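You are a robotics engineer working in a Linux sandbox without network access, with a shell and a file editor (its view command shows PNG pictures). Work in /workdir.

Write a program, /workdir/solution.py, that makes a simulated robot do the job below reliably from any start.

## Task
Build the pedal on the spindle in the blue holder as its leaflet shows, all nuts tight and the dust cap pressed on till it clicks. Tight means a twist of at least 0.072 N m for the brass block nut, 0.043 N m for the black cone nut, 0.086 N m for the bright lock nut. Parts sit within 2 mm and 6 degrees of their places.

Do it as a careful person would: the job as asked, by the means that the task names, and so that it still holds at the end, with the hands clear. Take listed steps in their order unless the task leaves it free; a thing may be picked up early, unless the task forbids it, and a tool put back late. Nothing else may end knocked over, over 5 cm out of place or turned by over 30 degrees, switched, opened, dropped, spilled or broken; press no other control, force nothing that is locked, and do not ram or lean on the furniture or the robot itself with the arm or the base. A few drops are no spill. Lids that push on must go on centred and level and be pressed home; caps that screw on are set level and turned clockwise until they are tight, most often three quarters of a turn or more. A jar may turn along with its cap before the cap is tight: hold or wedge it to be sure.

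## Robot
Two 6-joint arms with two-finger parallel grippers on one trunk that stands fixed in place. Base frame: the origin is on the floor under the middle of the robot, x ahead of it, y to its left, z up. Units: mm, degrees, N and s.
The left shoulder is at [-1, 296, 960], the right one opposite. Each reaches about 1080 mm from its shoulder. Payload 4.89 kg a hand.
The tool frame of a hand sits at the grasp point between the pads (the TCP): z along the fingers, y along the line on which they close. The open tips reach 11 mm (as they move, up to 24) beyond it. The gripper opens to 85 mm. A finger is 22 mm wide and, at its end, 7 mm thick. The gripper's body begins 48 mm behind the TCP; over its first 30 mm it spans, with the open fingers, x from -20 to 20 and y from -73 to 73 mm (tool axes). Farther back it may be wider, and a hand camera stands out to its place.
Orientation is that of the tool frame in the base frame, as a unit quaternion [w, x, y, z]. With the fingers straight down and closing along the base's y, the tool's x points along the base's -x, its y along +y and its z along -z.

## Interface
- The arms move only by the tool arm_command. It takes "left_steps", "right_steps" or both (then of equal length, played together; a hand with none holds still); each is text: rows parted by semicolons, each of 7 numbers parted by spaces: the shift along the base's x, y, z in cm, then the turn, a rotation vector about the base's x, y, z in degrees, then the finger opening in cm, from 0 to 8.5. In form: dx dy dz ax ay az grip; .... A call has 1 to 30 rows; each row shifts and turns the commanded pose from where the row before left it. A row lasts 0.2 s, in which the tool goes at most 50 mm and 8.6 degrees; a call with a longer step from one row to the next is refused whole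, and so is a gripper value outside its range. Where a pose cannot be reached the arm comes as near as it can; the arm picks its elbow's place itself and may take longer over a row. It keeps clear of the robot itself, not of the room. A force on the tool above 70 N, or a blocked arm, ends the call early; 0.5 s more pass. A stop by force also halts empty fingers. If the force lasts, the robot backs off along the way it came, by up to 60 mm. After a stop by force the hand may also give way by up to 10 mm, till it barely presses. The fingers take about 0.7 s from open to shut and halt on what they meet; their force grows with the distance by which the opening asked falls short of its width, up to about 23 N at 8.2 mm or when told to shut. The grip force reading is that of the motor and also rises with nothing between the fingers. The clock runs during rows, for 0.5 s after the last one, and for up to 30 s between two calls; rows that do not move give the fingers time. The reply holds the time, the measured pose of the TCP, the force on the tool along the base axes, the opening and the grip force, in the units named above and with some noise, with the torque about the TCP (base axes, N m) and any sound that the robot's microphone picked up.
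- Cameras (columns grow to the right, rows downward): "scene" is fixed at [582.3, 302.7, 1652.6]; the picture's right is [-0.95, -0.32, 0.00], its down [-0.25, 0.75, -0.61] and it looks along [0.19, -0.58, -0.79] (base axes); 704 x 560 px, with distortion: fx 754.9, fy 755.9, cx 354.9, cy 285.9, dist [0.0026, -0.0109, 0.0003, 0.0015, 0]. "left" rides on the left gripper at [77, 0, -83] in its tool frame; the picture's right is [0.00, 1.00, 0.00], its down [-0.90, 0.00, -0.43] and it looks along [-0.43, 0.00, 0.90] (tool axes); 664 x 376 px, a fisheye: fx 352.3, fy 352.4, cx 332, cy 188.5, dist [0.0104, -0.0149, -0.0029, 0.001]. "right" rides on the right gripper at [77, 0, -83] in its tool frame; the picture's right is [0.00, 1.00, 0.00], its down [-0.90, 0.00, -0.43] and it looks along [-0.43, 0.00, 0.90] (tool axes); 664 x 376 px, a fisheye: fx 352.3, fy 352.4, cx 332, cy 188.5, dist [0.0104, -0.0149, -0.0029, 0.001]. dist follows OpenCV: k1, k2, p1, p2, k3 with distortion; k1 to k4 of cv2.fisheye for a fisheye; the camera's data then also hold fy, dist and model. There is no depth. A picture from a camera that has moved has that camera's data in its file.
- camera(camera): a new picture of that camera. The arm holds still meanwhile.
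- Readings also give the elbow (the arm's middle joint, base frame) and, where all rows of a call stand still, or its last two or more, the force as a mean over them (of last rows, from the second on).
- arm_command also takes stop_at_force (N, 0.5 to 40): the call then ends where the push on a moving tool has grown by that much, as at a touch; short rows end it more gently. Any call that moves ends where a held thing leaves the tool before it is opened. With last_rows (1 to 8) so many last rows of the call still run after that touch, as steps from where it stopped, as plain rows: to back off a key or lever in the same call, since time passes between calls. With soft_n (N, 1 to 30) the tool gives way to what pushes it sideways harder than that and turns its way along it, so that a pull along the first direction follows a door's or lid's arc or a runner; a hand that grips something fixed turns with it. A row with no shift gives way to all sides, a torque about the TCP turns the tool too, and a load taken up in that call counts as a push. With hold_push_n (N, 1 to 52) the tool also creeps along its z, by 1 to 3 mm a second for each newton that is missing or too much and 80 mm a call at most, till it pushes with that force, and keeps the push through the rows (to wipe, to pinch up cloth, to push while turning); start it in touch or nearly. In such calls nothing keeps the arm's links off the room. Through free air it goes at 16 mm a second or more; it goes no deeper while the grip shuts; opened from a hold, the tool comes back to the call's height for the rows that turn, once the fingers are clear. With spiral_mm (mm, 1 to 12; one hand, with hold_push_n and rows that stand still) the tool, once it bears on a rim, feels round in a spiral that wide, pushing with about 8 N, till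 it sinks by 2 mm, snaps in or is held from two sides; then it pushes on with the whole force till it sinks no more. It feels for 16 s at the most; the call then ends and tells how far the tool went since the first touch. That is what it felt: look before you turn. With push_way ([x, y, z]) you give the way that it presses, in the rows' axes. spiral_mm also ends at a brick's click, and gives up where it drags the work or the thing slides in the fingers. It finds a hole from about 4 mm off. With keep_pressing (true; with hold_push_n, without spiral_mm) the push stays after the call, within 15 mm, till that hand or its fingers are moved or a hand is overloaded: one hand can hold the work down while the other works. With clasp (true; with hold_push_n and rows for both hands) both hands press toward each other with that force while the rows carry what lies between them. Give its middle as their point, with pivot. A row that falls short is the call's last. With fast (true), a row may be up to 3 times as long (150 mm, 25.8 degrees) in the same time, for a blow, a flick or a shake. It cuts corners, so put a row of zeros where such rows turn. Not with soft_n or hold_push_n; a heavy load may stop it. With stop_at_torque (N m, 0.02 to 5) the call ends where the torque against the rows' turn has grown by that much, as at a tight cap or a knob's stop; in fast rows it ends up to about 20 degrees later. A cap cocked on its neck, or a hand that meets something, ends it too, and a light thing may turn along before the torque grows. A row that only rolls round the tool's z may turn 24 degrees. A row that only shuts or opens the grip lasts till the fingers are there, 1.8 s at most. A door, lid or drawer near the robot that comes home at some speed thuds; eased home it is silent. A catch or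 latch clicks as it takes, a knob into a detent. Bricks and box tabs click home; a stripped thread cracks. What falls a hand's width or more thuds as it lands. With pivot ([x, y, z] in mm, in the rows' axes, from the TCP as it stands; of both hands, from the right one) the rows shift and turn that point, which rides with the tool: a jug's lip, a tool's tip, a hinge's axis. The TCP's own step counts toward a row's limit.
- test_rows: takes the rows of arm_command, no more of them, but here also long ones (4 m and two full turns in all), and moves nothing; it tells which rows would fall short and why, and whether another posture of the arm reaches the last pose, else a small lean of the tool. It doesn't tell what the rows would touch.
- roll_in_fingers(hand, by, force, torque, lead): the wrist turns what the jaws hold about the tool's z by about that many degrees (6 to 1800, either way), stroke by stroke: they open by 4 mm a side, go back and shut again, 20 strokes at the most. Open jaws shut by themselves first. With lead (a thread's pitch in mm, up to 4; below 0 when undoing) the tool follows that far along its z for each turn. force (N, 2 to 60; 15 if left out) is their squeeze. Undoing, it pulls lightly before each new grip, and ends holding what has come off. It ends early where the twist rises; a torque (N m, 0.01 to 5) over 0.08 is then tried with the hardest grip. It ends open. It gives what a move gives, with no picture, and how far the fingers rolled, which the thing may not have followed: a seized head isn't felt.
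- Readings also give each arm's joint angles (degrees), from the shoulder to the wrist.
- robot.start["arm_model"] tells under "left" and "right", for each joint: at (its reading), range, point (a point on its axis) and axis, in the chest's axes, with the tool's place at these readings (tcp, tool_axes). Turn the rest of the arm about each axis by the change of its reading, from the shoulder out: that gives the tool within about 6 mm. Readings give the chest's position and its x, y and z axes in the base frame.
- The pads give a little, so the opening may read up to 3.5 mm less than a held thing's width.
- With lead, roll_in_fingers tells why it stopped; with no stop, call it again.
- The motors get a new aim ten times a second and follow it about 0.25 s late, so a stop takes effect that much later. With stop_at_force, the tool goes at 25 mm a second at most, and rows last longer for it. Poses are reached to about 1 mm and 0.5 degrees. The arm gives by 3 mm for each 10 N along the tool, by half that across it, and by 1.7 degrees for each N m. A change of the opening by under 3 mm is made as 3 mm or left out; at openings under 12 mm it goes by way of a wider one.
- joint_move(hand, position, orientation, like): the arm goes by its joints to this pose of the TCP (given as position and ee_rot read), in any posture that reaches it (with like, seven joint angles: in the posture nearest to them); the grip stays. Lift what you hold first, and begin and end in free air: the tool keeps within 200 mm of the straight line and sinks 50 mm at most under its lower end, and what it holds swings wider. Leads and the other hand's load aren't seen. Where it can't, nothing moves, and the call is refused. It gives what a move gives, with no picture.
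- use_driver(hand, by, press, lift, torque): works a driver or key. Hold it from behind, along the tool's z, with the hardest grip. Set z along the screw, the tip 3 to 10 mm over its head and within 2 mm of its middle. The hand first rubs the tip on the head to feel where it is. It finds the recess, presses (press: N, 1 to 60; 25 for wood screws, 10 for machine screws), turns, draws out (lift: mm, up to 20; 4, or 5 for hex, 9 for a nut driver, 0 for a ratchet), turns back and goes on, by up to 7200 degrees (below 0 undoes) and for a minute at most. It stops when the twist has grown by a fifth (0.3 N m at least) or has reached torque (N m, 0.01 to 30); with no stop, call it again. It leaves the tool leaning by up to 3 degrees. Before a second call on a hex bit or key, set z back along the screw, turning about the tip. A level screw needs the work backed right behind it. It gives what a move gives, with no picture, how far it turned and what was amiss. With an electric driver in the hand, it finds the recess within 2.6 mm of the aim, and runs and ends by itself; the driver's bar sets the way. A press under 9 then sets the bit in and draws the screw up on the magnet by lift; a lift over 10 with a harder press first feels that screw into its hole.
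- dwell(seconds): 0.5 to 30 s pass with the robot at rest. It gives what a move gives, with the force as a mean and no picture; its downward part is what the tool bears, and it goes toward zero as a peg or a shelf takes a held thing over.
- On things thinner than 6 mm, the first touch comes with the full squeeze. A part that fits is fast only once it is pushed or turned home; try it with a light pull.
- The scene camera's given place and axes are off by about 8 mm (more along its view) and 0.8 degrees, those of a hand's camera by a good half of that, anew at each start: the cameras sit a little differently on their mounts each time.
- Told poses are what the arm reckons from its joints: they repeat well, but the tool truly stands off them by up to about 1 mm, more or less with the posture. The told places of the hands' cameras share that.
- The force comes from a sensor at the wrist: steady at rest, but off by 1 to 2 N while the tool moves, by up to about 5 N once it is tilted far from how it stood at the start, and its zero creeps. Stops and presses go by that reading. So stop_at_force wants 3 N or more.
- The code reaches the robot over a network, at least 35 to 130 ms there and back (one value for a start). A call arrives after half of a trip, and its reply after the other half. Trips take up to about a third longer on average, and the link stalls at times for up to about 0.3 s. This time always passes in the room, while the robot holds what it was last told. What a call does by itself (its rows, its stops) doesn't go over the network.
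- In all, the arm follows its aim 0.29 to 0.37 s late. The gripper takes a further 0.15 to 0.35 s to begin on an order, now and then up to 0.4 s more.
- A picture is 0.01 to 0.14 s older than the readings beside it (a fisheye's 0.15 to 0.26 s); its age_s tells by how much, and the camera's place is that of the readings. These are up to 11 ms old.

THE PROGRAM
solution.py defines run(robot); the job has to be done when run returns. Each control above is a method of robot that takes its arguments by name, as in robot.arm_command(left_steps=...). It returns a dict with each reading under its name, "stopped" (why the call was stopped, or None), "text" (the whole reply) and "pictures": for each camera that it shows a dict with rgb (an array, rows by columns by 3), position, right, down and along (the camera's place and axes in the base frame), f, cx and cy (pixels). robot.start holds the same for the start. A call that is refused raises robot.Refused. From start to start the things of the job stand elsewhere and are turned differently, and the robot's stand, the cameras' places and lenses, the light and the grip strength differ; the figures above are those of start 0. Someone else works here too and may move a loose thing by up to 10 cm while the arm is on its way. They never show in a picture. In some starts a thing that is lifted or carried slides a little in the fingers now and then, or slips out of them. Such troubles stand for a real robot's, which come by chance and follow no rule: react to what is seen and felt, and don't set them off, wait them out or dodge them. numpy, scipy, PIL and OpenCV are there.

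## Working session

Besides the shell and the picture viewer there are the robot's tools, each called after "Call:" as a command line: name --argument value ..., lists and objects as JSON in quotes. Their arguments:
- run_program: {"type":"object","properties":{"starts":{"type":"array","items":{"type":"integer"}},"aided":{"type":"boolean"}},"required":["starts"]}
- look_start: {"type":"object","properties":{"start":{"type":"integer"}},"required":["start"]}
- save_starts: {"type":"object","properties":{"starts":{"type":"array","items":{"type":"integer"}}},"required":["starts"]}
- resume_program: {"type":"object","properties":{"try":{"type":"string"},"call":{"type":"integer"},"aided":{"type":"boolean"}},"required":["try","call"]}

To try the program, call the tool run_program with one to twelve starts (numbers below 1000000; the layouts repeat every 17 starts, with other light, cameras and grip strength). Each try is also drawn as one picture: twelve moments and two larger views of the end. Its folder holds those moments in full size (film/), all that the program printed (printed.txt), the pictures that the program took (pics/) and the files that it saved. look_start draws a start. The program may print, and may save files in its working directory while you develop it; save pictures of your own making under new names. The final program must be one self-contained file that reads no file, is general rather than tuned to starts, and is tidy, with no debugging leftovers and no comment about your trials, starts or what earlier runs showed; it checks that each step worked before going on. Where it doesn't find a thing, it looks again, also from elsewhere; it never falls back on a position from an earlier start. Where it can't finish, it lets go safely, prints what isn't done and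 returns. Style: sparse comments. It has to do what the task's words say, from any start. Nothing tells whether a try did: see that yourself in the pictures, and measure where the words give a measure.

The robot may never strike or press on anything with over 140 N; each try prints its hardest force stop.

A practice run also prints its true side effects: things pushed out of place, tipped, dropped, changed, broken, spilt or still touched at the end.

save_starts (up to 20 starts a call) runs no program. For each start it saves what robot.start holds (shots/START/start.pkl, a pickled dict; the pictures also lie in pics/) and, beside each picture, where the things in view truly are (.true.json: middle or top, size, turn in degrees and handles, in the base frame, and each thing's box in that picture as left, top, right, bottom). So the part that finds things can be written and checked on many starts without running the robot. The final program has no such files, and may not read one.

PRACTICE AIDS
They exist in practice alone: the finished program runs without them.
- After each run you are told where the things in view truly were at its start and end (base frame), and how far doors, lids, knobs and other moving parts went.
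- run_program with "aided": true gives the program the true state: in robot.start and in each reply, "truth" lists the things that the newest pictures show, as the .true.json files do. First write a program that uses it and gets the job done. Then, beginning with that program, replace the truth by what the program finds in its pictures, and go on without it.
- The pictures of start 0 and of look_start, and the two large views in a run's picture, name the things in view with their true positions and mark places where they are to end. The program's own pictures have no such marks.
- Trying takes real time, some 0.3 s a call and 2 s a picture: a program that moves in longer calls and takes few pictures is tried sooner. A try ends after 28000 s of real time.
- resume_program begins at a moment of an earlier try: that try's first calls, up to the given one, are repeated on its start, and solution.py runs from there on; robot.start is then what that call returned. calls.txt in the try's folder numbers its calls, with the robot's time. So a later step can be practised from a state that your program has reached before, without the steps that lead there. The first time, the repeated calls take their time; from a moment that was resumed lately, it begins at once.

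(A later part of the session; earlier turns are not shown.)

```bash
cd /workdir/dev; cat p92_job.py; cat x3.py mk.py dbg.py
```

```text
# ---------------------------------------------------------------- building

class Step:
    """A part's place: its height over the holder's underside, or on a bolt (0 for both) over the frame's."""

    def __init__(self, name, height, bolt=None, probe=None, twist=None):
        self.name, self.height, self.bolt, self.twist = name, height, bolt, twist
        self.probe = probe  # finger opening and height at which the fingertips meet the seated ring


STEPS = [Step('dust seal', 29.4, probe=(15.5, 33.4)), Step('ball cage', 33.2, probe=(12.2, 36.8)),
         Step('lower cup', 33.3, probe=(15.5, 39.4)), Step('frame', 33.6), Step('barrel', 39.6),
         Step('tread block', 5, bolt=1), Step('tread block', 5, bolt=-1), Step('end plate', 86.9, bolt=0),
         Step('brass nut', 89.6, bolt=1, twist=0.072), Step('brass nut', 89.6, bolt=-1, twist=0.072),
         Step('upper cup', 114.8, probe=(15.5, 125.8)), Step('ball cage', 121.4, probe=(12.2, 125.8)),
         Step('cone nut', 126.2, twist=0.043), Step('washer', 135.2, probe=(12.2, 137.3)),
         Step('lock nut', 137.1, twist=0.086), Step('dust cap', 126)]
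PITCH, THREAD = 1.0, 6.0
SEARCH = [0.8 * ring * (rz(360 * k / count) @ X) for ring, count in ((1, 6), (2, 10), (3, 14)) for k in range(count)]


class Builder(Handler):
    def part(self, name, fitted=False):
        return next(p for p in self.world.parts if p.name == name and p.fitted == fitted)

    def pedal(self, skip=()):
        return [(p.shape, p.T) for p in self.world.parts if p.fitted and p not in skip] + [(SPINDLE, self.world.holder)]

    def target(self, step):
        """Where a step's part comes to rest on its rod, and the rod's tip: its shape, pose and height."""
        if step.bolt is None:
            base, tip = self.world.holder, SPINDLE_TIP
        else:
            base, tip = self.part('frame', True).T, BOLT_TIPS[step.bolt]
        seat = base @ pose([BOLT * (step.bolt or 0), 0, step.height + THREAD * bool(step.twist)])
        return seat, tip, base, base[2, 3] + tip.bounds[1, 2]

    def way_down(self, part, hold, width, seat, top):
        """How to bring a held part down a rod from height top: (cost, the part's pose at its seat, drop left), or None."""
        world, options = self.world, []
        P = world.points([part])
        P = P[norm(P - seat[:3, 3]) < 330]
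        above = world.table + SPINDLE_TOP + 10 - seat[2, 3]
        for spin in range(0, 360, 15) if part.shape in ROUND + NUTS else (0, 180):
            T = seat @ pose(R=rz(spin)) @ inv(hold)
            room = world.room(np.array([T, shifted(T, Z * (above + 10)), self.sighting(T, above), shifted(T, -40 * T[:3, 2])])).min()
            if room >= 0:
                options.append((abs(wrap(hand_yaw(T) - 90)) / 90 + max(0, 20 - room) / 10, spin, T))
        most = 0 if part.shape in NUTS + (CAP,) else min(13, max(top - seat[2, 3] - 3, 0))
        best = None
        for cost, spin, T in sorted(options, key=lambda option: option[0]):
            if best and cost > best[0]:
                break
            drop = np.inf
            for rise in np.r_[np.arange(above, 13, -6), 13, 11, 9:-1:-1]:
                if min(world.clearance(shifted(T, Z * rise), w, P) for w in (width, width + 7)) < 1:
                    break
                drop = rise
            if drop <= most and (best is None or cost + drop / 4 < best[0]):
                if world.clearance(stretch(shifted(T, Z * drop), -T[:3, 2], 40), width + 7, P, floor=1) >= 1:
                    best = cost + drop / 4, seat @ pose(R=rz(spin)), drop
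        return best

    @staticmethod
    def sighting(T, rise):
        """The hand above T and to one side, so that its camera sees the rod beside the held part."""
        return shifted(T, rise * Z + 28 * unit(np.cross(T[:3, 1], Z)))

    def sight(self, seat, tip, base):
        """Looks at the held part and the rod's tip in one picture; returns the seat as seen from here."""
        world, shape = self.world, self.held.shape
        self.travel(self.sighting(seat @ inv(self.hold), world.table + SPINDLE_TOP + 10 - seat[2, 3]))
        view = self.look()
        Q = self.measure_hold(view)
        ways = upright_freedom(0.9, 0, 1.0 * (shape is PLATE))
        T, score = fit(tip, base, [view], ways, 0.5, rounds=1, others=[(shape, Q)] + self.pedal())
        seen_seat = T @ inv(base) @ seat
        print('  rod', (seen_seat - seat)[:2, 3], round(score, 2))  #dbg
        show('hand', view, [(shape, Q), (tip, T)], place(Q, shape.middle * .6) - 10 * np.cross(view.tool[:3, 1], Z), 110 if shape in TALL or shape is PLATE else 75)  #dbg
        return seen_seat if score > 0.55 and norm((seen_seat - seat)[:3, 3]) < 2.6 else seat

    def lower(self, seat, top, drop, taps):
        """Brings the held part down its rod, tapping round where it catches; returns how far above its seat it ends."""
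        arm, world, shape = self.arm, self.world, self.held.shape
        end, slack = seat[2, 3] + drop, arm.force[2]
        catches = [top, end + 3] + [world.table + SHOULDER] * (shape in (CAGE, LOWER_CUP, UPPER_CUP)) + [top - 19.5] * (shape is BLOCK)
        at = lambda z, d=0, yaw=0: shifted(seat, Z * (z - seat[2, 3]) + d) @ pose(R=rz(yaw)) @ inv(self.hold)
        height = lambda: (arm.T @ self.hold)[2, 3]

        def descend(to, d=0, yaw=0):
            heights = [height()]
            while heights[-1] > to:
                slow = any(-3.5 < heights[-1] - z < 6 for z in catches)
                heights.append(max(heights[-1] - (1.2 if slow else 4), to))
            stopped = arm.follow(np.array([arm.T] + [at(z, d, yaw) for z in heights[1:] or heights]), stop_at_force=3.5)
            self.check_grip()
            return not stopped

        arm.line(at(world.table + SPINDLE_TOP + 10))
        if top - end < 6:
            # A nut goes on only a little way, so the rod's tip is first felt with its rim.
            aside = 2.5 * arm.T[:3, 1]
            if not (descend(top + 5, aside) and descend(top - 2, aside)) and height() > top - 1.5:
                print('  rim', round(height() - top, 1))  #dbg
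                self.hold = inv(arm.T) @ shifted(arm.T @ self.hold, Z * (top - height()))
            arm.line(at(top + 4, aside))
            arm.line(at(top + 3))
        for to in (top + 7, top + 2.5, end - 2):
            if to < height() and not descend(to):
                break
        for _ in range(4):
            print('  lower', (height() - world.table).round(1), 'end', round(end - world.table, 1), (arm.p - at(height())[:3, 3])[:2], arm.force)  #dbg
            stuck = height()
            if stuck < end + 1.4:
                break
            on_tip = stuck > top - 3
            for number, d in enumerate([0 * X] + SEARCH[:taps if on_tip else 16]):
                yaw = (0, 2.5, -2.5)[number % 3] * (shape is BLOCK and not on_tip)
                arm.line(at(stuck + 2.8, d, yaw))
                if shape in NUTS and arm.force[2] < slack - 4:
                    return 0.0
                descend(max(stuck - 3.5, end - 2), d, yaw)
                if height() < max(stuck - 2.4, end + 1.3):
                    print('   found', number, d[:2], round(height() - stuck, 1))  #dbg
                    seat = shifted(seat, d) @ pose(R=rz(yaw))
                    break
                stuck = max(stuck, height())
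            else:
                break
            if height() > end + 1.3:
                descend(end - 2)
        return height() - seat[2, 3]

    def put_on(self, part, step, attempt):
        """Brings a part onto its rod and lets it go there."""
        arm = self.arm
        seat, tip, base, top = self.target(step)
        onward = lambda hold, width: self.way_down(part, hold, width, seat, top)
        if self.held and attempt % 3 == 2:
            self.set_down()
        if not self.held:
            self.fetch(part, onward)
        plan = onward(self.hold, self.grasp.width)
        if plan is None:
            self.set_down()
            raise Failed('the %s lay badly in the fingers' % part.name)
        _, seat, drop = plan
        seat = self.sight(seat, tip, base)
        arm.clicked = False
        try:
            left = self.lower(seat, top, drop, 30 if attempt else 16)
        except Slipped:
            left = 0.0
        show('down', self.look(), [(part.shape, arm.T @ self.hold)])  #dbg
        if left > drop + 1.5 and (seat[2, 3] + left > top - 12 or not step.probe):
            raise Failed('the %s did not go down its rod' % part.name)
        if part.shape is CAP and self.grips():
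            arm.rows(np.zeros((6, 3)), hold_push_n=8, push_way=[0, 0, -1])
        self.let_go(pose([*(arm.T @ self.hold)[:2, 3], seat[2, 3]], seat[:3, :3]) if step.twist else seat)
        part.fitted = True
        if not step.probe:
            arm.shift(-40 * arm.T[:3, 2], step=12)

    def press_home(self, part, opening, top):
        """Feels with the fingertips astride the spindle how high a ring lies, and rubs it in if it hangs; False if it isn't there."""
        arm = self.arm
        seated = pose(self.world.holder[:3, 3]) @ Grasp(opening, top, 0, hand_yaw(arm.T), self.grasp.pitch, 0).G
        arm.shift(Z * (part.shape.size[2] + 7), step=6)
        arm.line(shifted(seated, Z * max(arm.p[2] - seated[2, 3], 7)), step=6)
        arm.fingers(opening)
        arm.line(shifted(seated, Z * min(arm.p[2] - seated[2, 3], 12)), step=3, stop_at_force=3)
        for radius in (0.9, 1.3, 1.6, 1.3, None):
            arm.line(shifted(seated, -4 * Z), step=1.2, stop_at_force=3)
            high = arm.p[2] - seated[2, 3]
            print('  probe', part.name, round(high, 1), arm.force)  #dbg
            if high < 1.7 or radius is None:
                break
            ring = [shifted(seated, Z * (high - 0.8) + radius * (rz(a) @ X)) for a in range(0, 720, 45)]
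            arm.follow(np.array([arm.T] + ring + [shifted(seated, Z * (high + 2.5))]))
        arm.shift(6 * Z, step=6)
        arm.fingers(self.grasp.width + 7)
        arm.shift(-40 * arm.T[:3, 2], step=12)
        if high >= 1.7:
            print('The %s lies %.1f mm high' % (part.name, high))
        return high > -1.6

    def seen_in_place(self, part):
        """Looks at the pedal from two sides, and from two more if in doubt, for whether a part is in its place."""
        ways = upright_freedom(0.8, 1.2, 2 * (part.shape not in ROUND))
        for first in (30, -120):
            views = self.views_of(part.middle + 20 * Z * (part.shape in TALL), 2, first)
            T, score = fit(part.shape, part.T, views, ways, fineness(part.shape), others=self.pedal([part]))
            print('  seat', part.name, T[:3, 3] - part.T[:3, 3], wrap(bearing(T[:, 0]) - bearing(part.T[:, 0])).round(1), round(score, 2))  #dbg
            for view in views: show('seat', view, [(part.shape, T)])  #dbg
            if score > 0.3 and norm((T - part.T)[:3, 3]) < 3:
                if part.shape is FRAME:
                    part.T = pose([*self.world.holder[:2, 3], part.T[2, 3]], T[:3, :3])
                return True
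        return False

    def reach_nut(self, nut, look):
        """Brings the upright hand astride a nut's flats, with the wrist wound back for a long turn."""
        arm, world = self.arm, self.world
        flats, P = RING_HOLDS[nut.shape][0], world.points([nut])
        P = P[norm(P - nut.middle) < 120]
        level = max(nut.shape.size[2] - 5, 1.5) + pad_tip(flats)
        hand = lambda yaw, rise=0: pose(nut.T[:3, 3] + Z * (level + rise), hand_rot(yaw))
        clear = lambda poses: world.clearance(np.array(poses), flats + 7, P, floor=1.2) >= 1.2
        first = arm.kin.solve(hand(0))[0][0] + 168
        yaws = first - (first - bearing(nut.T[:, 0])) % 60 - np.array([0, 60, 120])
        yaw = next((yaw for yaw in yaws if clear([hand(yaw)])), yaws[0])
        rise = next((r for r in (0, 9, 18, 27) if (r > 10 or not look) and clear([hand(a, r) for a in range(0, 180, 15)])), 36)
        if norm((arm.p - nut.middle)[:2]) > 4 or arm.T[2, 2] > -0.999:
            arm.fingers(flats + 7)
            self.travel(hand(yaw, rise))
        else:
            if rise:
                arm.shift(Z * (hand(0, rise)[2, 3] - arm.p[2]), step=12)
            arm.spin(yaw - arm.joints[0] + arm.joints[-1])
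        if look:
            view = self.look()
            ways = freedom([0.8 * view.tool[:3, 1], 0.8 * view.tool[:3, 0] if nut.shape is BRASS_NUT else Z], [4 * Z])
            T, score = max((fit(nut.shape, nut.T @ pose(R=rz(a)), [view], ways, 1.0, others=self.pedal([nut])) for a in (0, 20, -20)),
                           key=lambda found: found[1])
            print('   nut', (T - nut.T)[:3, 3], wrap(bearing(T[:, 0]) - bearing(nut.T[:, 0]), 60).round(1), round(score, 2))  #dbg
            show('nut', view, [(nut.shape, T)])  #dbg
            if score > 0.35 and norm((T - nut.T)[:3, 3]) < 4:
                nut.T = T
                yaw += wrap(bearing(T[:, 0]) - yaw, 60)
                yaw -= 60 * (yaw > first + 2)
        if rise:
            arm.line(hand(yaw, 7), step=5, stop_at_force=5)
        arm.line(hand(yaw), step=1.8, stop_at_force=4)
        if arm.p[2] > hand(yaw)[2, 3] + 2.5:
            raise Failed('the fingers met something beside the ' + nut.name)

    def tighten(self, nut, step):
        """Runs a nut down in long turns until it stops, and twists it there until it is tight; False if it isn't there."""
        arm, flats = self.arm, RING_HOLDS[nut.shape][0]
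        floor = self.target(step)[0][2, 3] - THREAD
        stopped, firm, twists = False, 0, []
        for stroke in range(32):
            self.reach_nut(nut, stopped or stroke % 3 == 0 or stroke == 1)
            zero = self.resting_twist() if stopped else 0
            arm.fingers(flats - 9)
            there = flats - 1.5 < arm.width < flats * 1.16 + 1.5
            before, high = arm.joints[-1], nut.T[2, 3] - floor
            z0 = arm.p[2]  #dbg
            twist, cammed = self.wrench(zero, 2.1 * step.twist) if there and stopped else (0, False)
            if twist > step.twist + 0.025:
                firm += 1 + cammed + 3 * (twist > 2.1 * step.twist)
            if twist > 0.055:
                twists.append(twist)
            elif there:
                speed = 8 if high < 1.3 else 22 if stroke else 11
                stopped = arm.spin(arm.joints[-1] - 166, speed, hold_push_n=3, stop_at_torque=0.065)
            turned = arm.joints[-1] - before
            nut.T = pose(nut.T[:3, 3] - Z * np.clip(PITCH * turned / 360, 0, max(high, 0)), rz(-turned * (not cammed)) @ nut.T[:3, :3])
            print('  stroke', stroke, 'z', round(nut.T[2, 3] - self.world.table, 1), 'dz', round(arm.p[2] - z0, 1), round(turned), bool(stopped), arm.width, arm.force, arm.moment[2])  #dbg
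            stopped = bool(stopped) or high < 0.3
            arm.fingers(flats + 7)
            if not there or firm >= 4 or len(twists) > 6:
                break
        arm.shift(36 * Z, step=12)
        if there and not twists:
            raise Hopeless('the %s does not get tight' % nut.name)
        if there and (max(twists) < step.twist + 0.02 or high > 2):
            print('The %s may not be home: it held %.3f N m, %.1f mm above its place' % (nut.name, max(twists), high))
        nut.T[2, 3] = floor
        return there

    def resting_twist(self):
        readings = []
        for _ in range(3):
            self.arm.rows(np.zeros(3))
            readings.append(self.arm.moment[2])
        return np.mean(readings)

    def wrench(self, zero, goal):
        """Turns the gripped nut on in small steps; returns the twist reached, and whether its corners forced the fingers apart."""
        arm, twists, narrowest = self.arm, [0.0], self.arm.width
        for _ in range(7):
            arm.spin(-3.5)
            twists.append(arm.moment[2] - zero)
            narrowest = min(narrowest, arm.width)
            cammed = arm.width > narrowest + 1
            if cammed or np.mean(twists[-2:]) > goal or len(twists) > 4 and max(twists) < 0.04:
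                break
        print('  twist', np.round(twists[1:], 3), round(zero, 3), narrowest, arm.width)  #dbg
        return np.convolve(twists, [0.5, 0.5]).max(), cammed

    def press_cap(self, cap):
        """Presses the cap with the shut fingertips, harder and harder, until it is heard to click or has sunk home."""
        arm = self.arm
        arm.fingers(0)
        T = pose(cap.T[:3, 3] + Z * (CAP.size[2] + pad_tip(0)), hand_rot(90))
        self.travel(shifted(T, 20 * Z))
        touched = not self.close_in(shifted(T, -4 * Z), Z, 24, 3)
        print('  touch', touched, arm.p - T[:3, 3])  #dbg
        for force in (8, 18, 30, 42, 52, 52):
            if touched and not (arm.clicked and force > 18):
                arm.rows(np.zeros((8, 3)), hold_push_n=force)
                print('  press', force, arm.p - T[:3, 3], arm.force)  #dbg
        sunk = arm.p[2] < T[2, 3] - 0.3
        arm.shift(40 * Z, step=10)
        return touched and (arm.clicked or sunk)

    def secure(self, part, step):
        """Makes a part fast where that is asked for; tells whether it is in its place."""
        if step.probe:
            return self.press_home(part, *step.probe)
        if step.twist:
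            return self.tighten(part, step)
        return (part.shape is not CAP or self.press_cap(part)) and self.seen_in_place(part)

    def do(self, step):
        part = self.part(step.name)
        for attempt in range(12):
            try:
                if not part.fitted:
                    self.put_on(part, step, attempt)
                if self.secure(part, step):
                    return
                part.fitted, part.doubtful = False, True
                if part.shape is not CAP:
                    part.T = None
                raise Failed('the %s is not in its place' % part.name)
            except Failed as trouble:
                print('Trying again:', trouble)
                self.withdraw()
        raise Hopeless('the %s could not be fitted' % step.name)

    def retire(self):
        """Puts down what is still held and takes the hand clear of the work."""
        if self.world.table is None:
            return
        self.withdraw()
        for _ in range(3):
            try:
                if self.held:
                    self.set_down()
                self.travel(self.world.site @ pose([-200, 0, 250], hand_rot(0)))
                return
            except Failed:
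                self.withdraw()


def run(robot):
    builder, left = Builder(robot), list(STEPS)
    try:
        builder.survey()
        while left:
            builder.do(left[0])
            left.pop(0)
        print('The pedal is built.')
    except (Failed, Hopeless, robot.Refused) as trouble:
        print('Stopped: %s. Not done: %s.' % (trouble, ', '.join(step.name for step in left)))
    builder.retire()
NAMES='seal cage cup frame barrel block1 block2 plate nut1 nut2 cup2 cage2 cone washer lock cap'.split()
def run(robot):
    robot=Counted(robot,limit=int(ARGS[3]) if len(ARGS)>3 else 2600); first,last=ARGS[:2]; n='survey'; t0=time.process_time()
    try:
        if first=='start':
            w=Builder(robot); w.survey(); save(w,'survey'); first='survey'
        else:
            w=restore(robot,glob.glob('/workdir/runs/%s*/ck_%s.pkl'%(ARGS[2],first))[0]); w.__class__=Builder; w.arm.clicked=False
        names=['survey']+NAMES
        for n,step in list(zip(NAMES,STEPS))[names.index(first):names.index(last)]:
            print('==',n); w.do(step); save(w,n)
        msg='DONE'
    except (Failed,Hopeless,robot.Refused) as e:
        msg='STOPPED at %s: %r'%(n,e)
    if last=='cap': w.retire()
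    print('.\n'*30+msg,'cpu',round(time.process_time()-t0),'real',round(time.time()-robot.t0))
import glob,sys
src=''.join(open(f).read() for f in sorted(glob.glob('/workdir/dev/p[0-9]*_*.py')))
if len(sys.argv)>1:
    src=src.replace('def run(robot)','def final_run(robot)')+'\n'+open('/workdir/dev/dbg.py').read()+'\nARGS=%r\n'%sys.argv[2:]+open('/workdir/dev/'+sys.argv[1]).read()
else:
    src=''.join(l for l in src.splitlines(True) if not l.rstrip().endswith('#dbg'))
compile(src,'s','exec'); open('/workdir/solution.py','w').write(src.rstrip()+'\n')
import pickle, os, glob, time
np.set_printoptions(precision=2, suppress=True, linewidth=170, legacy='1.25')
class Counted:
    def __init__(s, robot, n=0, limit=300): s.__dict__.update(r=robot, n=n, left=limit, t0=time.time(), start=robot.start, Refused=robot.Refused)
    last = {}
    def __getattr__(s, k):
        f = getattr(s.r, k)
        def g(**kw):
            s.n += 1; s.left -= 1
            if s.left < 0 or time.time() - s.t0 > 7200: raise SystemExit('call or time limit')
            out = f(**kw)
            if k != 'camera':
                s.last = out
                odd = [l for l in out['text'].splitlines() if not l.startswith(('left', 'right', 'chest', 'clock')) and 'changed by as much' not in l and 'grew' not in l and 'torque' not in l]
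                if odd: print('  !!', s.n, odd)
                with open('log.txt', 'a') as fh:
                    fh.write('%d %.1f %s %s -> p %s w %s F %s M %s | %s | %s\n' % (s.n, out.get('clock', 0), k, {a: (b if not isinstance(b, str) else '%d rows %s' % (b.count(';') + 1, b[:50])) for a, b in kw.items()},
                        out.get('right_position'), out.get('right_gripper_width'), out.get('right_mean force', out.get('right_wrist_force')), out.get('right_moment'), out.get('stopped'),
                        {a: b for a, b in out.items() if not a.startswith(('left', 'right', 'chest')) and a not in ('text', 'pictures', 'clock', 'stopped', 'truth')}))
            return out
        return g
class _P(pickle.Pickler):
    def persistent_id(s, o):
        if isinstance(o, Counted): return 'robot'
        if isinstance(o, Shape):
            for k, v in globals().items():
                if v is o: return k
        if isinstance(o, type) and globals().get(o.__name__) is o and o.__module__ == __name__: return o.__name__
        return None
def save(w, name):
    with open('ck_%s.pkl' % name, 'wb') as f: _P(f).dump(w)
    print('CK', name, 'call', w.robot.n, getattr(w.robot, 'last', {}).get('clock'))
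    open('ck_%s.n' % name, 'w').write(str(w.robot.n))
def restore(robot, path):
    class U(pickle.Unpickler):
        def persistent_load(s, k): return robot if k == 'robot' else globals()[k]
    if robot is not None: robot.n = int(open(path[:-3] + 'n').read())
    return U(open(path, 'rb')).load()
def overlay(view,items,centre,half=40,S=5,gamma=.7,spacing=1.5):
    u=np.round(view.px(centre)).astype(int)
    A=np.array([[S,0,S*(half-u[0])],[0,S,S*(half-u[1])]],float)
    im=cv2.warpAffine(np.ascontiguousarray(view.rgb[:,:,::-1]),A,(int(2*half*S),int(2*half*S)),flags=cv2.INTER_CUBIC)
    im=(255*(im/255.)**gamma).astype(np.uint8)
    for k,(sh,T) in enumerate(items):
        P,_=sh.edges(place(inv(T),view.eye),spacing)
        for q in view.px(place(T,P))@A[:,:2].T+A[:,2]:
            cv2.circle(im,tuple(np.round(q*16).astype(int)),12,[(0,0,255),(0,255,0),(255,0,255),(255,255,0)][k%4],-1,cv2.LINE_AA,4)
    return im[::-1,::-1].copy()
SHOWN = [0]
def show(label, view, items, centre=None, half=None):
    sh, T = items[0]
    centre = place(T, sh.middle) if centre is None else centre
    half = half or int(np.clip(norm(sh.size) * 0.7 * 350 / norm(view.eye - centre) + 12, 40, 180))
    im = overlay(view, items, centre, half, 180 / half, spacing=max(1.2, half / 35))
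    cv2.putText(im, label, (3, 14), 0, .45, (0, 255, 255)); SHOWN[0] += 1
    cv2.imwrite('ov_%03d.png' % SHOWN[0], im)
```

```bash
cd /workdir/dev; python mk.py x3.py start cap; cat t_plan.py; cat t_why.py; cat dv.py
```

```text
from dv import *
import builtins
show=lambda *a,**k: None
def scene(s):
    fn=f'/workdir/dev/cache/world{s}.pkl'
    class R: start=pickle.load(open(f'/workdir/shots/{s}/start.pkl','rb'))
    w=Builder(R()); world=w.world
    V,told,M=mv_mount(s); site,B=pickle.load(open(f'/workdir/dev/cache/site{s}.pkl','rb')); w.mount=M
    holder=site@pose(R=rz(90)); world.holder,world.site,world.table=holder,site,site[2,3]; world.fixed.append((HOLDER,holder))
    for side in (-1,1):
        edge=find_wall(V,site,side)
        if edge is not None:
            inward=-side*site[:3,1]; world.walls.append((inward,inward@site[:3,3]-edge))
    world.leaflets=find_leaflets(V,site); world.leaflet_tree=cKDTree(world.leaflets)
    for (stands,parts),T in zip(BOARDS,B):
        world.boards.append(T); world.fixed+=[(BOARD,T),(stands,T)]; world.parts+=[Part(n,sh,T@at) for n,sh,at in parts]
    loose=[Part('frame',FRAME,None),Part('tread block',BLOCK,None),Part('tread block',BLOCK,None),Part('dust cap',CAP,None)]
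    world.parts+=loose
    if os.path.exists(fn):
        for p,T in zip(loose,pickle.load(open(fn,'rb'))): p.T=T
    else:
        w.find_missing(V[3:]); pickle.dump([p.T for p in loose],open(fn,'wb'))
    for p in loose:
        if p.shape in REVERSIBLE and p.T[2,2]<0: p.T=p.T@end_for_end(p.shape)
        if p.T[2,2]>.99: p.T=pose([*p.middle[:2],world.support(p.T[:3,3])],swing(p.T[:3,2],Z)@p.T[:3,:3])
    return w
if __name__=='__main__':
  for s in map(int,sys.argv[1:] or GOOD):
    P=builtins.print; builtins.print=lambda *a,**k: None
    w=scene(s); world,arm=w.world,w.arm; arm.T=world.site@pose([0,0,185],hand_rot(0)); out=[]; t0=time.time()
    def go(T,opening):
        arm.grip=arm.width=opening; ok=w.route(T) is not None; arm.T=T
        return '' if ok else '!ROUTE'
    for step in STEPS:
        part=w.part(step.name); seat,tip,base,top=w.target(step); txt=step.name.split()[-1]
        if part.shape in (FRAME,BLOCK,CAP): txt+='/%d'%angle_between(part.T[:3,2],Z)
        onward=lambda hold,width: w.way_down(part,hold,width,seat,top)
        for k in range(3):
            plan=w.choose(part,lambda g: onward(inv(g.G),g.width) if g.cost<20 else None); direct=bool(plan)
            plan=plan or w.choose(part,lambda g: w.way_to_stand(part,inv(g.G),g.width))
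            if not plan: txt+=' !NONE'; break
            g,opening,way=plan; txt+=' p%d'%g.pitch+(str(g.kind[1:3]) if abs(g.pitch)>43 else '')+go(shifted(part.T@g.G,45*way),opening)
            arm.T=shifted(part.T@g.G,60*Z); w.held,w.hold,w.grasp=part,inv(g.G),g
            if direct:
                _,seat,drop=onward(w.hold,g.width); txt+=(' d%d'%drop if drop else '')+go(w.sighting(seat@g.G,world.table+SPINDLE_TOP+10-seat[2,3]),g.width)
                arm.T=shifted(seat@g.G,drop*Z-40*(seat@g.G)[:3,2]); break
            up=w.way_to_stand(part,w.hold,g.width)[1]; txt+=' stand'+go(shifted(up,25*Z)@g.G,g.width); part.T=up; w.held=None
            arm.T=shifted(up@g.G,-40*(up@g.G)[:3,2])
        w.held=None; part.T=shifted(seat,-THREAD*Z*bool(step.twist)); part.fitted=True
        if part.shape in TALL and txt[-4:]!='0 p0' and txt!='barrel p-15' or '!' in txt: out.append(txt)
    builtins.print=P; print(s,'%.0fs'%(time.time()-t0),' | '.join(out),flush=True)
from t_plan import *
import collections
for s,name,k in ((1,'tread block',1),(5,'tread block',1),(8,'frame',0),(15,'dust cap',0),(4,'frame',0),(14,'frame',0),(16,'frame',0)):
    P=builtins.print; builtins.print=lambda *a,**k: None
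    w=scene(s); world=w.world; builtins.print=P
    part=[p for p in world.parts if p.name==name][k]
    loc=place(inv(world.site),part.middle); sk=place(part.T,part.shape.skin)
    print(s,name,'site xyz',loc.round(),'axis',(world.site[:3,:3].T@part.T[:3,2]).round(2),'x',(world.site[:3,:3].T@part.T[:3,0]).round(2),'lowest',(sk[:,2]-world.support(sk)).min().round(1),'walls',[(round(i@part.middle-o)) for i,o in world.walls],'leaflet',norm(world.leaflets-part.middle).min().round())
    why=collections.Counter(); start=part.T; others=world.points([part]); others=others[norm(others-part.middle)<330]
    for part.T in [start]+[start@end_for_end(part.shape)]*(part.shape in REVERSIBLE):
      for g in grasps(part.shape):
        T=part.T@g.G
        if T[2,2]>-.3 or abs(T[2,1])>.6: continue
        if world.room(T)<0: why['room']+=1
        elif world.clearance(T,g.width,others[:0])<.3: why['table/wall']+=1
        elif world.clearance(T,g.width,others)<.3: why['things']+=1
        elif not w.way_in(part,g): why['way']+=1
        elif not w.way_to_stand(part,inv(g.G),g.width): why['stand']+=1
        else: why['ok']+=1
    print('   ',dict(why))
import pickle, glob, json, sys, os, time
for f in sorted(glob.glob('/workdir/dev/p[0-9]*_*.py')): exec(compile(open(f).read(), f, 'exec'))
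exec(compile(open('/workdir/dev/dbg.py').read(),'dbg.py','exec'))
from mont import mont
np.set_printoptions(precision=2, suppress=True, linewidth=170, legacy="1.25")
def truth(start):
    T={}
    for c in ['scene','left','right']:
        for t in json.load(open(f'/workdir/shots/{start%17}/pics/000_{c}.true.json'))['things']:
            T[(t['name'],tuple(t['centre']))]=t
    return list(T.values())
def raw_survey(start):
    D=pickle.load(open(sorted(glob.glob(f'/workdir/runs/*_start{start}/survey.pkl'))[-1],'rb'))
    V=[View(v['pic'],v['w']) for v in D['views']]
    M=np.array([inv(pose(v['p'],v['R']))@w.told for v,w in zip(D['views'],V)])
    told=pose(M[:,:3,3].mean(0),Rot.from_matrix(M[:,:3,:3]).mean().as_matrix())
    return V,told,D
def mv_mount(start):
    fn=f'/workdir/dev/cache/mv{start}.pkl'; os.makedirs('/workdir/dev/cache',exist_ok=True)
    V,told,D=raw_survey(start)
    if not os.path.exists(fn):
        for v in V: v.mount(told,told)
        m=matched_rays(V); tools=np.array([v.tool for v in V])
        mk=lambda x: pose(told[:3,3]+x[:3],turn(x[3:6])@told[:3,:3])
        x=np.zeros(6)
        for lim,fs in ((20,2),(3,.4)):
            k=abs(epipolar_errors(tools@mk(x),m))<lim; mm=[c[k] for c in m]
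            x=least_squares(lambda x: np.r_[epipolar_errors(tools@mk(x),mm),x[:3]/5,x[3:]/.5],x,loss='cauchy',f_scale=fs).x
        print(start,x,np.median(abs(epipolar_errors(tools@mk(x),mm))).round(2),k.sum())
        pickle.dump((mk(x),mm),open(fn,'wb'))
    M=pickle.load(open(fn,'rb'))[0]
    for v in V: v.mount(told,M)
    cast=colour_cast(V[:3],740)
    for v in V: v.colour-=cast
    return V,told,M
def ortho(views,o,a,b,ra,rb,s=4,agg=np.median):
    g=grid(np.arange(*ra,1/s),np.arange(*rb,1/s)); P=np.asarray(o)+g[...,:1]*a+g[...,1:]*b
    L=[]
    for v in views:
        uv=v.px(P); c=sample(v.rgb.astype(np.float32),uv); c[sample(v.free,uv)<.9]=np.nan; L.append(c)
    import warnings; warnings.simplefilter('ignore')
    return np.nan_to_num(np.nanmedian(L,0))[:,:,::-1].astype(np.uint8)
def load_pic(f,told,M,opening=85.2):
    p=json.load(open(f[:-3]+'json')); p['rgb']=cv2.imread(f)[:,:,::-1].copy()
    return View(p,opening).mount(told,M)
def lab(im,ra,rb,s,step=5,g=.7):
    im=(255*(im/255.)**g).astype(np.uint8).copy()
    for a in np.arange(np.ceil(ra[0]/step)*step,ra[1],step):
        cv2.putText(im,'%g'%a,(0,int((a-ra[0])*s)+4),0,.4,(0,0,255))
        for b in np.arange(np.ceil(rb[0]/step)*step,rb[1],step): cv2.circle(im,(int((b-rb[0])*s),int((a-ra[0])*s)),1,(0,255,255),-1)
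    for b in np.arange(np.ceil(rb[0]/step)*step,rb[1],step): cv2.putText(im,'%g'%b,(int((b-rb[0])*s)-6,12),0,.4,(0,0,255))
    return im
def side(v,o,ra,rb,s=8,step=5):
    d=unit((np.asarray(o)-v.eye)*[1,1,0])
    return lab(ortho([v],o,-Z,np.cross(d,Z),ra,rb,s),ra,rb,s,step)
def top(vs,o,yaw,ra,rb,s=8,step=5):
    return lab(ortho(vs,o,rz(yaw)@-X,rz(yaw)@-Y,ra,rb,s),ra,rb,s,step)
def hcat(ims,out):
    h=max(i.shape[0] for i in ims)
    M=np.hstack([np.pad(i,((0,h-i.shape[0]),(0,4),(0,0))) for i in ims])
    if out: cv2.imwrite(out,M)
    return M
GOOD=(0,1,2,4,5,7,8,9,10,11,14,15,16)
def known_of(s):
    site,B=pickle.load(open(f'/workdir/dev/cache/site{s}.pkl','rb'))
    K=[(HOLDER,site@pose(R=rz(90)))]
    for (st,parts),T in zip(BOARDS,B): K+=[(BOARD,T),(st,T)]+[(sh,T@at) for _,sh,at in parts]
    return site,K
def ck(run,name): return restore(None,glob.glob(f'/workdir/runs/{run}*/ck_{name}.pkl')[0])
def pic(run,n,w,opening=None):
    d=glob.glob(f'/workdir/runs/{run}*')[0]
    if opening is None:
        opening=[float(l.split(' w ')[1].split()[0]) for l in open(d+'/log.txt') if int(l.split()[0])<n][-1]
    v=load_pic(f'{d}/pics/{n:03d}_right.png',w.told_mount,w.mount,opening); v.colour-=w.cast; return v
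def picnums(run): return [int(os.path.basename(f)[:3]) for f in sorted(glob.glob(f'/workdir/runs/{run}*/pics/*_right.png'))]
```

Call:
run_program --starts '[17,19]'

```text
start 17: the program ran to its end; ended at 640 s after 417 calls; force stops 0; side effects: none; picture: runs/027_start17/film.png
truly, at the start (base frame, mm): dust seal middle [774.0, -515.0, 759.0], turned -77.0 degrees; ball cage middle [759.0, -452.0, 759.0], turned -77.0 degrees; ball cage middle [867.0, -360.0, 759.0], turned -77.0 degrees; pedal cup middle [835.0, -501.0, 762.0], turned -77.0 degrees; pedal cup middle [821.0, -437.0, 758.0], turned -77.0 degrees; pedal cage frame middle [932.0, -220.0, 790.0], turned -145.0 degrees; chrome barrel middle [769.0, -149.0, 792.0], turned -94.0 degrees; tread block middle [992.0, -8.0, 781.0], turned -93.0 degrees; tread block middle [989.0, -119.0, 762.0], turned -5.0 degrees; outer end plate middle [846.0, -57.0, 759.0], turned -94.0 degrees; spindle washer middle [896.0, -487.0, 758.0], turned -77.0 degrees; brass block nut middle [724.0, -18.0, 761.0], turned -94.0 degrees; brass block nut middle [719.0, -78.0, 761.0], turned -94.0 degrees; black cone nut middle [881.0, -423.0, 761.0], turned -77.0 degrees; bright lock nut middle [957.0, -462.0, 760.0], turned -77.0 degrees; black dust cap middle [717.0, -261.0, 752.0], turned -77.0 degrees
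truly, at the end (base frame, mm): dust seal middle [825.0, -265.0, 772.0], turned -78.0 degrees; ball cage middle [866.0, -360.0, 759.0], turned -77.0 degrees; pedal cup middle [825.0, -265.0, 779.0], turned -72.0 degrees; pedal cup middle [821.0, -437.0, 758.0], turned -77.0 degrees; pedal cage frame middle [969.0, -278.0, 750.0], turned -153.0 degrees; chrome barrel middle [769.0, -149.0, 792.0], turned -94.0 degrees; tread block middle [992.0, -8.0, 781.0], turned -93.0 degrees; tread block middle [989.0, -119.0, 762.0], turned -5.0 degrees; outer end plate middle [846.0, -57.0, 759.0], turned -94.0 degrees; spindle washer middle [896.0, -487.0, 758.0], turned -77.0 degrees; brass block nut middle [724.0, -18.0, 761.0], turned -94.0 degrees; brass block nut middle [719.0, -78.0, 761.0], turned -94.0 degrees; black cone nut middle [881.0, -423.0, 761.0], turned -77.0 degrees; bright lock nut middle [957.0, -462.0, 760.0], turned -77.0 degrees; black dust cap middle [717.0, -261.0, 752.0], turned -77.0 degrees; block board middle [819.0, -90.0, 754.0], turned -94.0 degrees
t frame [ 931.76 -219.6   789.85] [-0.18  0.06  0.16] tilt 0.0 [0.53] 0.51
  choose frame (1.3, (57.6, 70, 9, 0), 124, 67.6, array([0., 0., 1.]))
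  pre frame [-0.17  0.21  0.  ] 0.62
  width 57.6 57.6 [0.22 0.29 0.37] [0.22 0.36 0.52]
  !! 235 ['stopped in row 5 (right hand): the held thing left the tool; the commanded pose is now the measured one']
Trying again: the frame has left the fingers
  missing frame [([969.0, -278.0, 749.0], 0.56), ([969.0, -278.0, 750.0], 0.56), ([1009.0, 22.0, 790.0], 0.19), ([969.0, -278.0, 749.0], 0.56)]
  inspect frame [ 968.96 -277.75  750.02] [-0.16  0.19  0.66] tilt 94.8 [0.53] 0.53
  choose frame None
  choose frame None
Trying again: the frame cannot be reached
  inspect frame [ 968.87 -277.94  750.09] [-0.09 -0.19  0.07] tilt 94.7 [0.58] 0.58
  choose frame None
  choose frame None
Trying again: the frame cannot be reached
  inspect frame [ 968.9  -277.85  749.92] [ 0.02  0.1  -0.17] tilt 95.0 [0.59] 0.59
  choose frame None
  choose frame None
Trying again: the frame cannot be reached
  inspect frame [ 968.82 -277.92  750.25] [-0.07 -0.07  0.33] tilt 94.6 [0.59] 0.59
  choose frame None
  choose frame None
Trying again: the frame cannot be reached
  inspect frame [ 968.72 -277.72  750.01] [-0.11  0.2  -0.25] tilt 94.9 [0.58] 0.58
  choose frame None
  choose frame None
Trying again: the frame cannot be reached
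  inspect frame [ 968.88 -277.85  750.12] [ 0.16 -0.13  0.11] tilt 94.6 [0.56] 0.56
  choose frame None
  choose frame None
Trying again: the frame cannot be reached
  inspect frame [ 968.99 -277.92  750.19] [ 0.11 -0.06  0.08] tilt 94.7 [0.57] 0.57
  choose frame None
  choose frame None
Trying again: the frame cannot be reached
  inspect frame [ 968.83 -277.87  749.98] [-0.16  0.04 -0.21] tilt 95.0 [0.58] 0.58
  choose frame None
  choose frame None
Trying again: the frame cannot be reached
  inspect frame [ 969.08 -277.66  749.92] [ 0.25  0.21 -0.06] tilt 94.8 [0.52] 0.52
  choose frame None
  choose frame None
Trying again: the frame cannot be reached
  inspect frame [ 969.01 -277.75  750.11] [-0.06 -0.09  0.2 ] tilt 94.7 [0.55] 0.55
  choose frame None
  choose frame None
Trying again: the frame cannot be reached
  inspect frame [ 969.06 -277.66  750.16] [0.05 0.09 0.05] tilt 94.7 [0.54] 0.54
  choose frame None
  choose frame None
Trying again: the frame cannot be reached
.
.
.
.
.
.
.
.
.
.
.
.
.
.
.
.
.
.
.
.
.
.
.
.
.
.
.
.
.
.
STOPPED at frame: Hopeless('the frame could not be fitted') cpu 59 real 603

start 19: the program ran to its end; ended at 1852 s after 1089 calls; force stops 1, the hardest at 70 N; side effects: none; picture: runs/027_start19/film.png
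truly, at the start (base frame, mm): dust seal middle [485.0, -507.0, 759.0], turned -89.0 degrees; ball cage middle [484.0, -442.0, 759.0], turned -89.0 degrees; ball cage middle [608.0, -376.0, 759.0], turned -89.0 degrees; pedal cup middle [548.0, -507.0, 762.0], turned -89.0 degrees; pedal cup middle [547.0, -442.0, 758.0], turned -89.0 degrees; pedal cage frame middle [794.0, -263.0, 790.0], turned 174.0 degrees; chrome barrel middle [664.0, -167.0, 792.0], turned -87.0 degrees; tread block middle [607.0, -279.0, 781.0], turned -92.0 degrees; tread block middle [724.0, -303.0, 781.0], turned -110.0 degrees; outer end plate middle [729.0, -66.0, 759.0], turned -87.0 degrees; spindle washer middle [610.0, -506.0, 758.0], turned -89.0 degrees; brass block nut middle [602.0, -43.0, 761.0], turned -87.0 degrees; brass block nut middle [606.0, -103.0, 761.0], turned -87.0 degrees; black cone nut middle [609.0, -441.0, 761.0], turned -89.0 degrees; bright lock nut middle [674.0, -496.0, 760.0], turned -89.0 degrees; black dust cap middle [406.0, -135.0, 752.0], turned -145.0 degrees
truly, at the end (base frame, mm): dust seal middle [675.0, -265.0, 772.0], turned -102.0 degrees; ball cage middle [675.0, -265.0, 776.0], turned -103.0 degrees; ball cage middle [675.0, -265.0, 863.0], turned -112.0 degrees; pedal cup middle [675.0, -265.0, 779.0], turned -94.0 degrees; pedal cup middle [676.0, -266.0, 860.0], turned -90.0 degrees; pedal cage frame middle [676.0, -266.0, 824.0], turned 87.0 degrees; chrome barrel middle [675.0, -265.0, 820.0], turned -81.0 degrees; tread block middle [677.0, -240.0, 820.0], turned -92.0 degrees; tread block middle [674.0, -291.0, 820.0], turned -94.0 degrees; outer end plate middle [676.0, -266.0, 862.0], turned -95.0 degrees; spindle washer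 middle [675.0, -265.0, 876.0], turned -108.0 degrees; brass block nut middle [675.0, -292.0, 868.0], turned 163.0 degrees; brass block nut middle [677.0, -240.0, 868.0], turned -167.0 degrees; black cone nut middle [675.0, -265.0, 871.0], turned -90.0 degrees; bright lock nut middle [675.0, -265.0, 880.0], turned -89.0 degrees; black dust cap middle [675.0, -265.0, 878.0], turned -144.0 degrees
!! 1049 ['stops so far: 1, the hardest at 70 N']
  inspect dust cap [ 406.06 -135.26  752.55] [-0.15  0.08 -0.04] tilt 0.0 [0.67, 0.4] 0.66
  choose dust cap (0.0, (25.8, 14, 9, 0), 90, 35.8, array([0., 0., 1.]))
  !! 1051 ['stops so far: 1, the hardest at 70 N']
  !! 1052 ['stops so far: 1, the hardest at 70 N']
  !! 1053 ['stops so far: 1, the hardest at 70 N']
  pre dust cap [0.3  0.01 0.  ] 0.71
  !! 1055 ['stops so far: 1, the hardest at 70 N']
  !! 1056 ['stops so far: 1, the hardest at 70 N']
  !! 1057 ['stops so far: 1, the hardest at 70 N']
  !! 1058 ['stops so far: 1, the hardest at 70 N']
  !! 1059 ['stops so far: 1, the hardest at 70 N']
  width 26.4 25.8 [-0.36 -0.55 -0.57] [-0.13 -0.42  0.62]
  !! 1060 ['stops so far: 1, the hardest at 70 N']
  !! 1061 ['stops so far: 1, the hardest at 70 N']
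  !! 1062 ['stops so far: 1, the hardest at 70 N']
  !! 1063 ['stops so far: 1, the hardest at 70 N']
  inhand [ 0.56 -0.    0.  ] [-0.4  0. ] 0.63 [ 0.86 -0.02 -0.41] [-0.3  0. ] 0.64
  rod [0.15 0.81] 0.67
  !! 1065 ['stops so far: 1, the hardest at 70 N']
  !! 1066 ['stops so far: 1, the hardest at 70 N']
  !! 1067 ['stops so far: 1, the hardest at 70 N']
  !! 1068 ['stops so far: 1, the hardest at 70 N']
  lower 125.7 end 126.0 [ 0.29 -0.14] [-0.2 -0.5  3.4]
  !! 1069 ['stops so far: 1, the hardest at 70 N']
  !! 1071 ['stops so far: 1, the hardest at 70 N']
  !! 1072 ['stops so far: 1, the hardest at 70 N']
  !! 1073 ['stops so far: 1, the hardest at 70 N']
  !! 1074 ['stops so far: 1, the hardest at 70 N']
  !! 1075 ['stops so far: 1, the hardest at 70 N']
  !! 1076 ['stops so far: 1, the hardest at 70 N']
  !! 1077 ['stops so far: 1, the hardest at 70 N']
  touch True [0.59 0.06 0.1 ]
  !! 1078 ['stops so far: 1, the hardest at 70 N']
  press 8 [ 0.69 -0.04 -0.2 ] [-1.36 -0.29  7.3 ]
  !! 1079 ['heard: snap', 'stops so far: 1, the hardest at 70 N']
  press 18 [ 0.49 -0.04 -0.8 ] [-3.24 -0.42 16.4 ]
  !! 1080 ['stops so far: 1, the hardest at 70 N']
  !! 1081 ['stops so far: 1, the hardest at 70 N']
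  !! 1082 ['stops so far: 1, the hardest at 70 N']
  !! 1083 ['stops so far: 1, the hardest at 70 N']
  !! 1085 ['stops so far: 1, the hardest at 70 N']
  !! 1086 ['stops so far: 1, the hardest at 70 N']
  seat dust cap [ 0.29 -0.42 -0.31] 0.0 0.6
CK cap call 1087 1847.9
  !! 1088 ['stops so far: 1, the hardest at 70 N']
  !! 1089 ['stops so far: 1, the hardest at 70 N']
.
.
.
.
.
.
.
.
.
.
.
.
.
.
.
.
.
.
.
.
.
.
.
.
.
.
.
.
.
.
DONE cpu 108 real 2504
```

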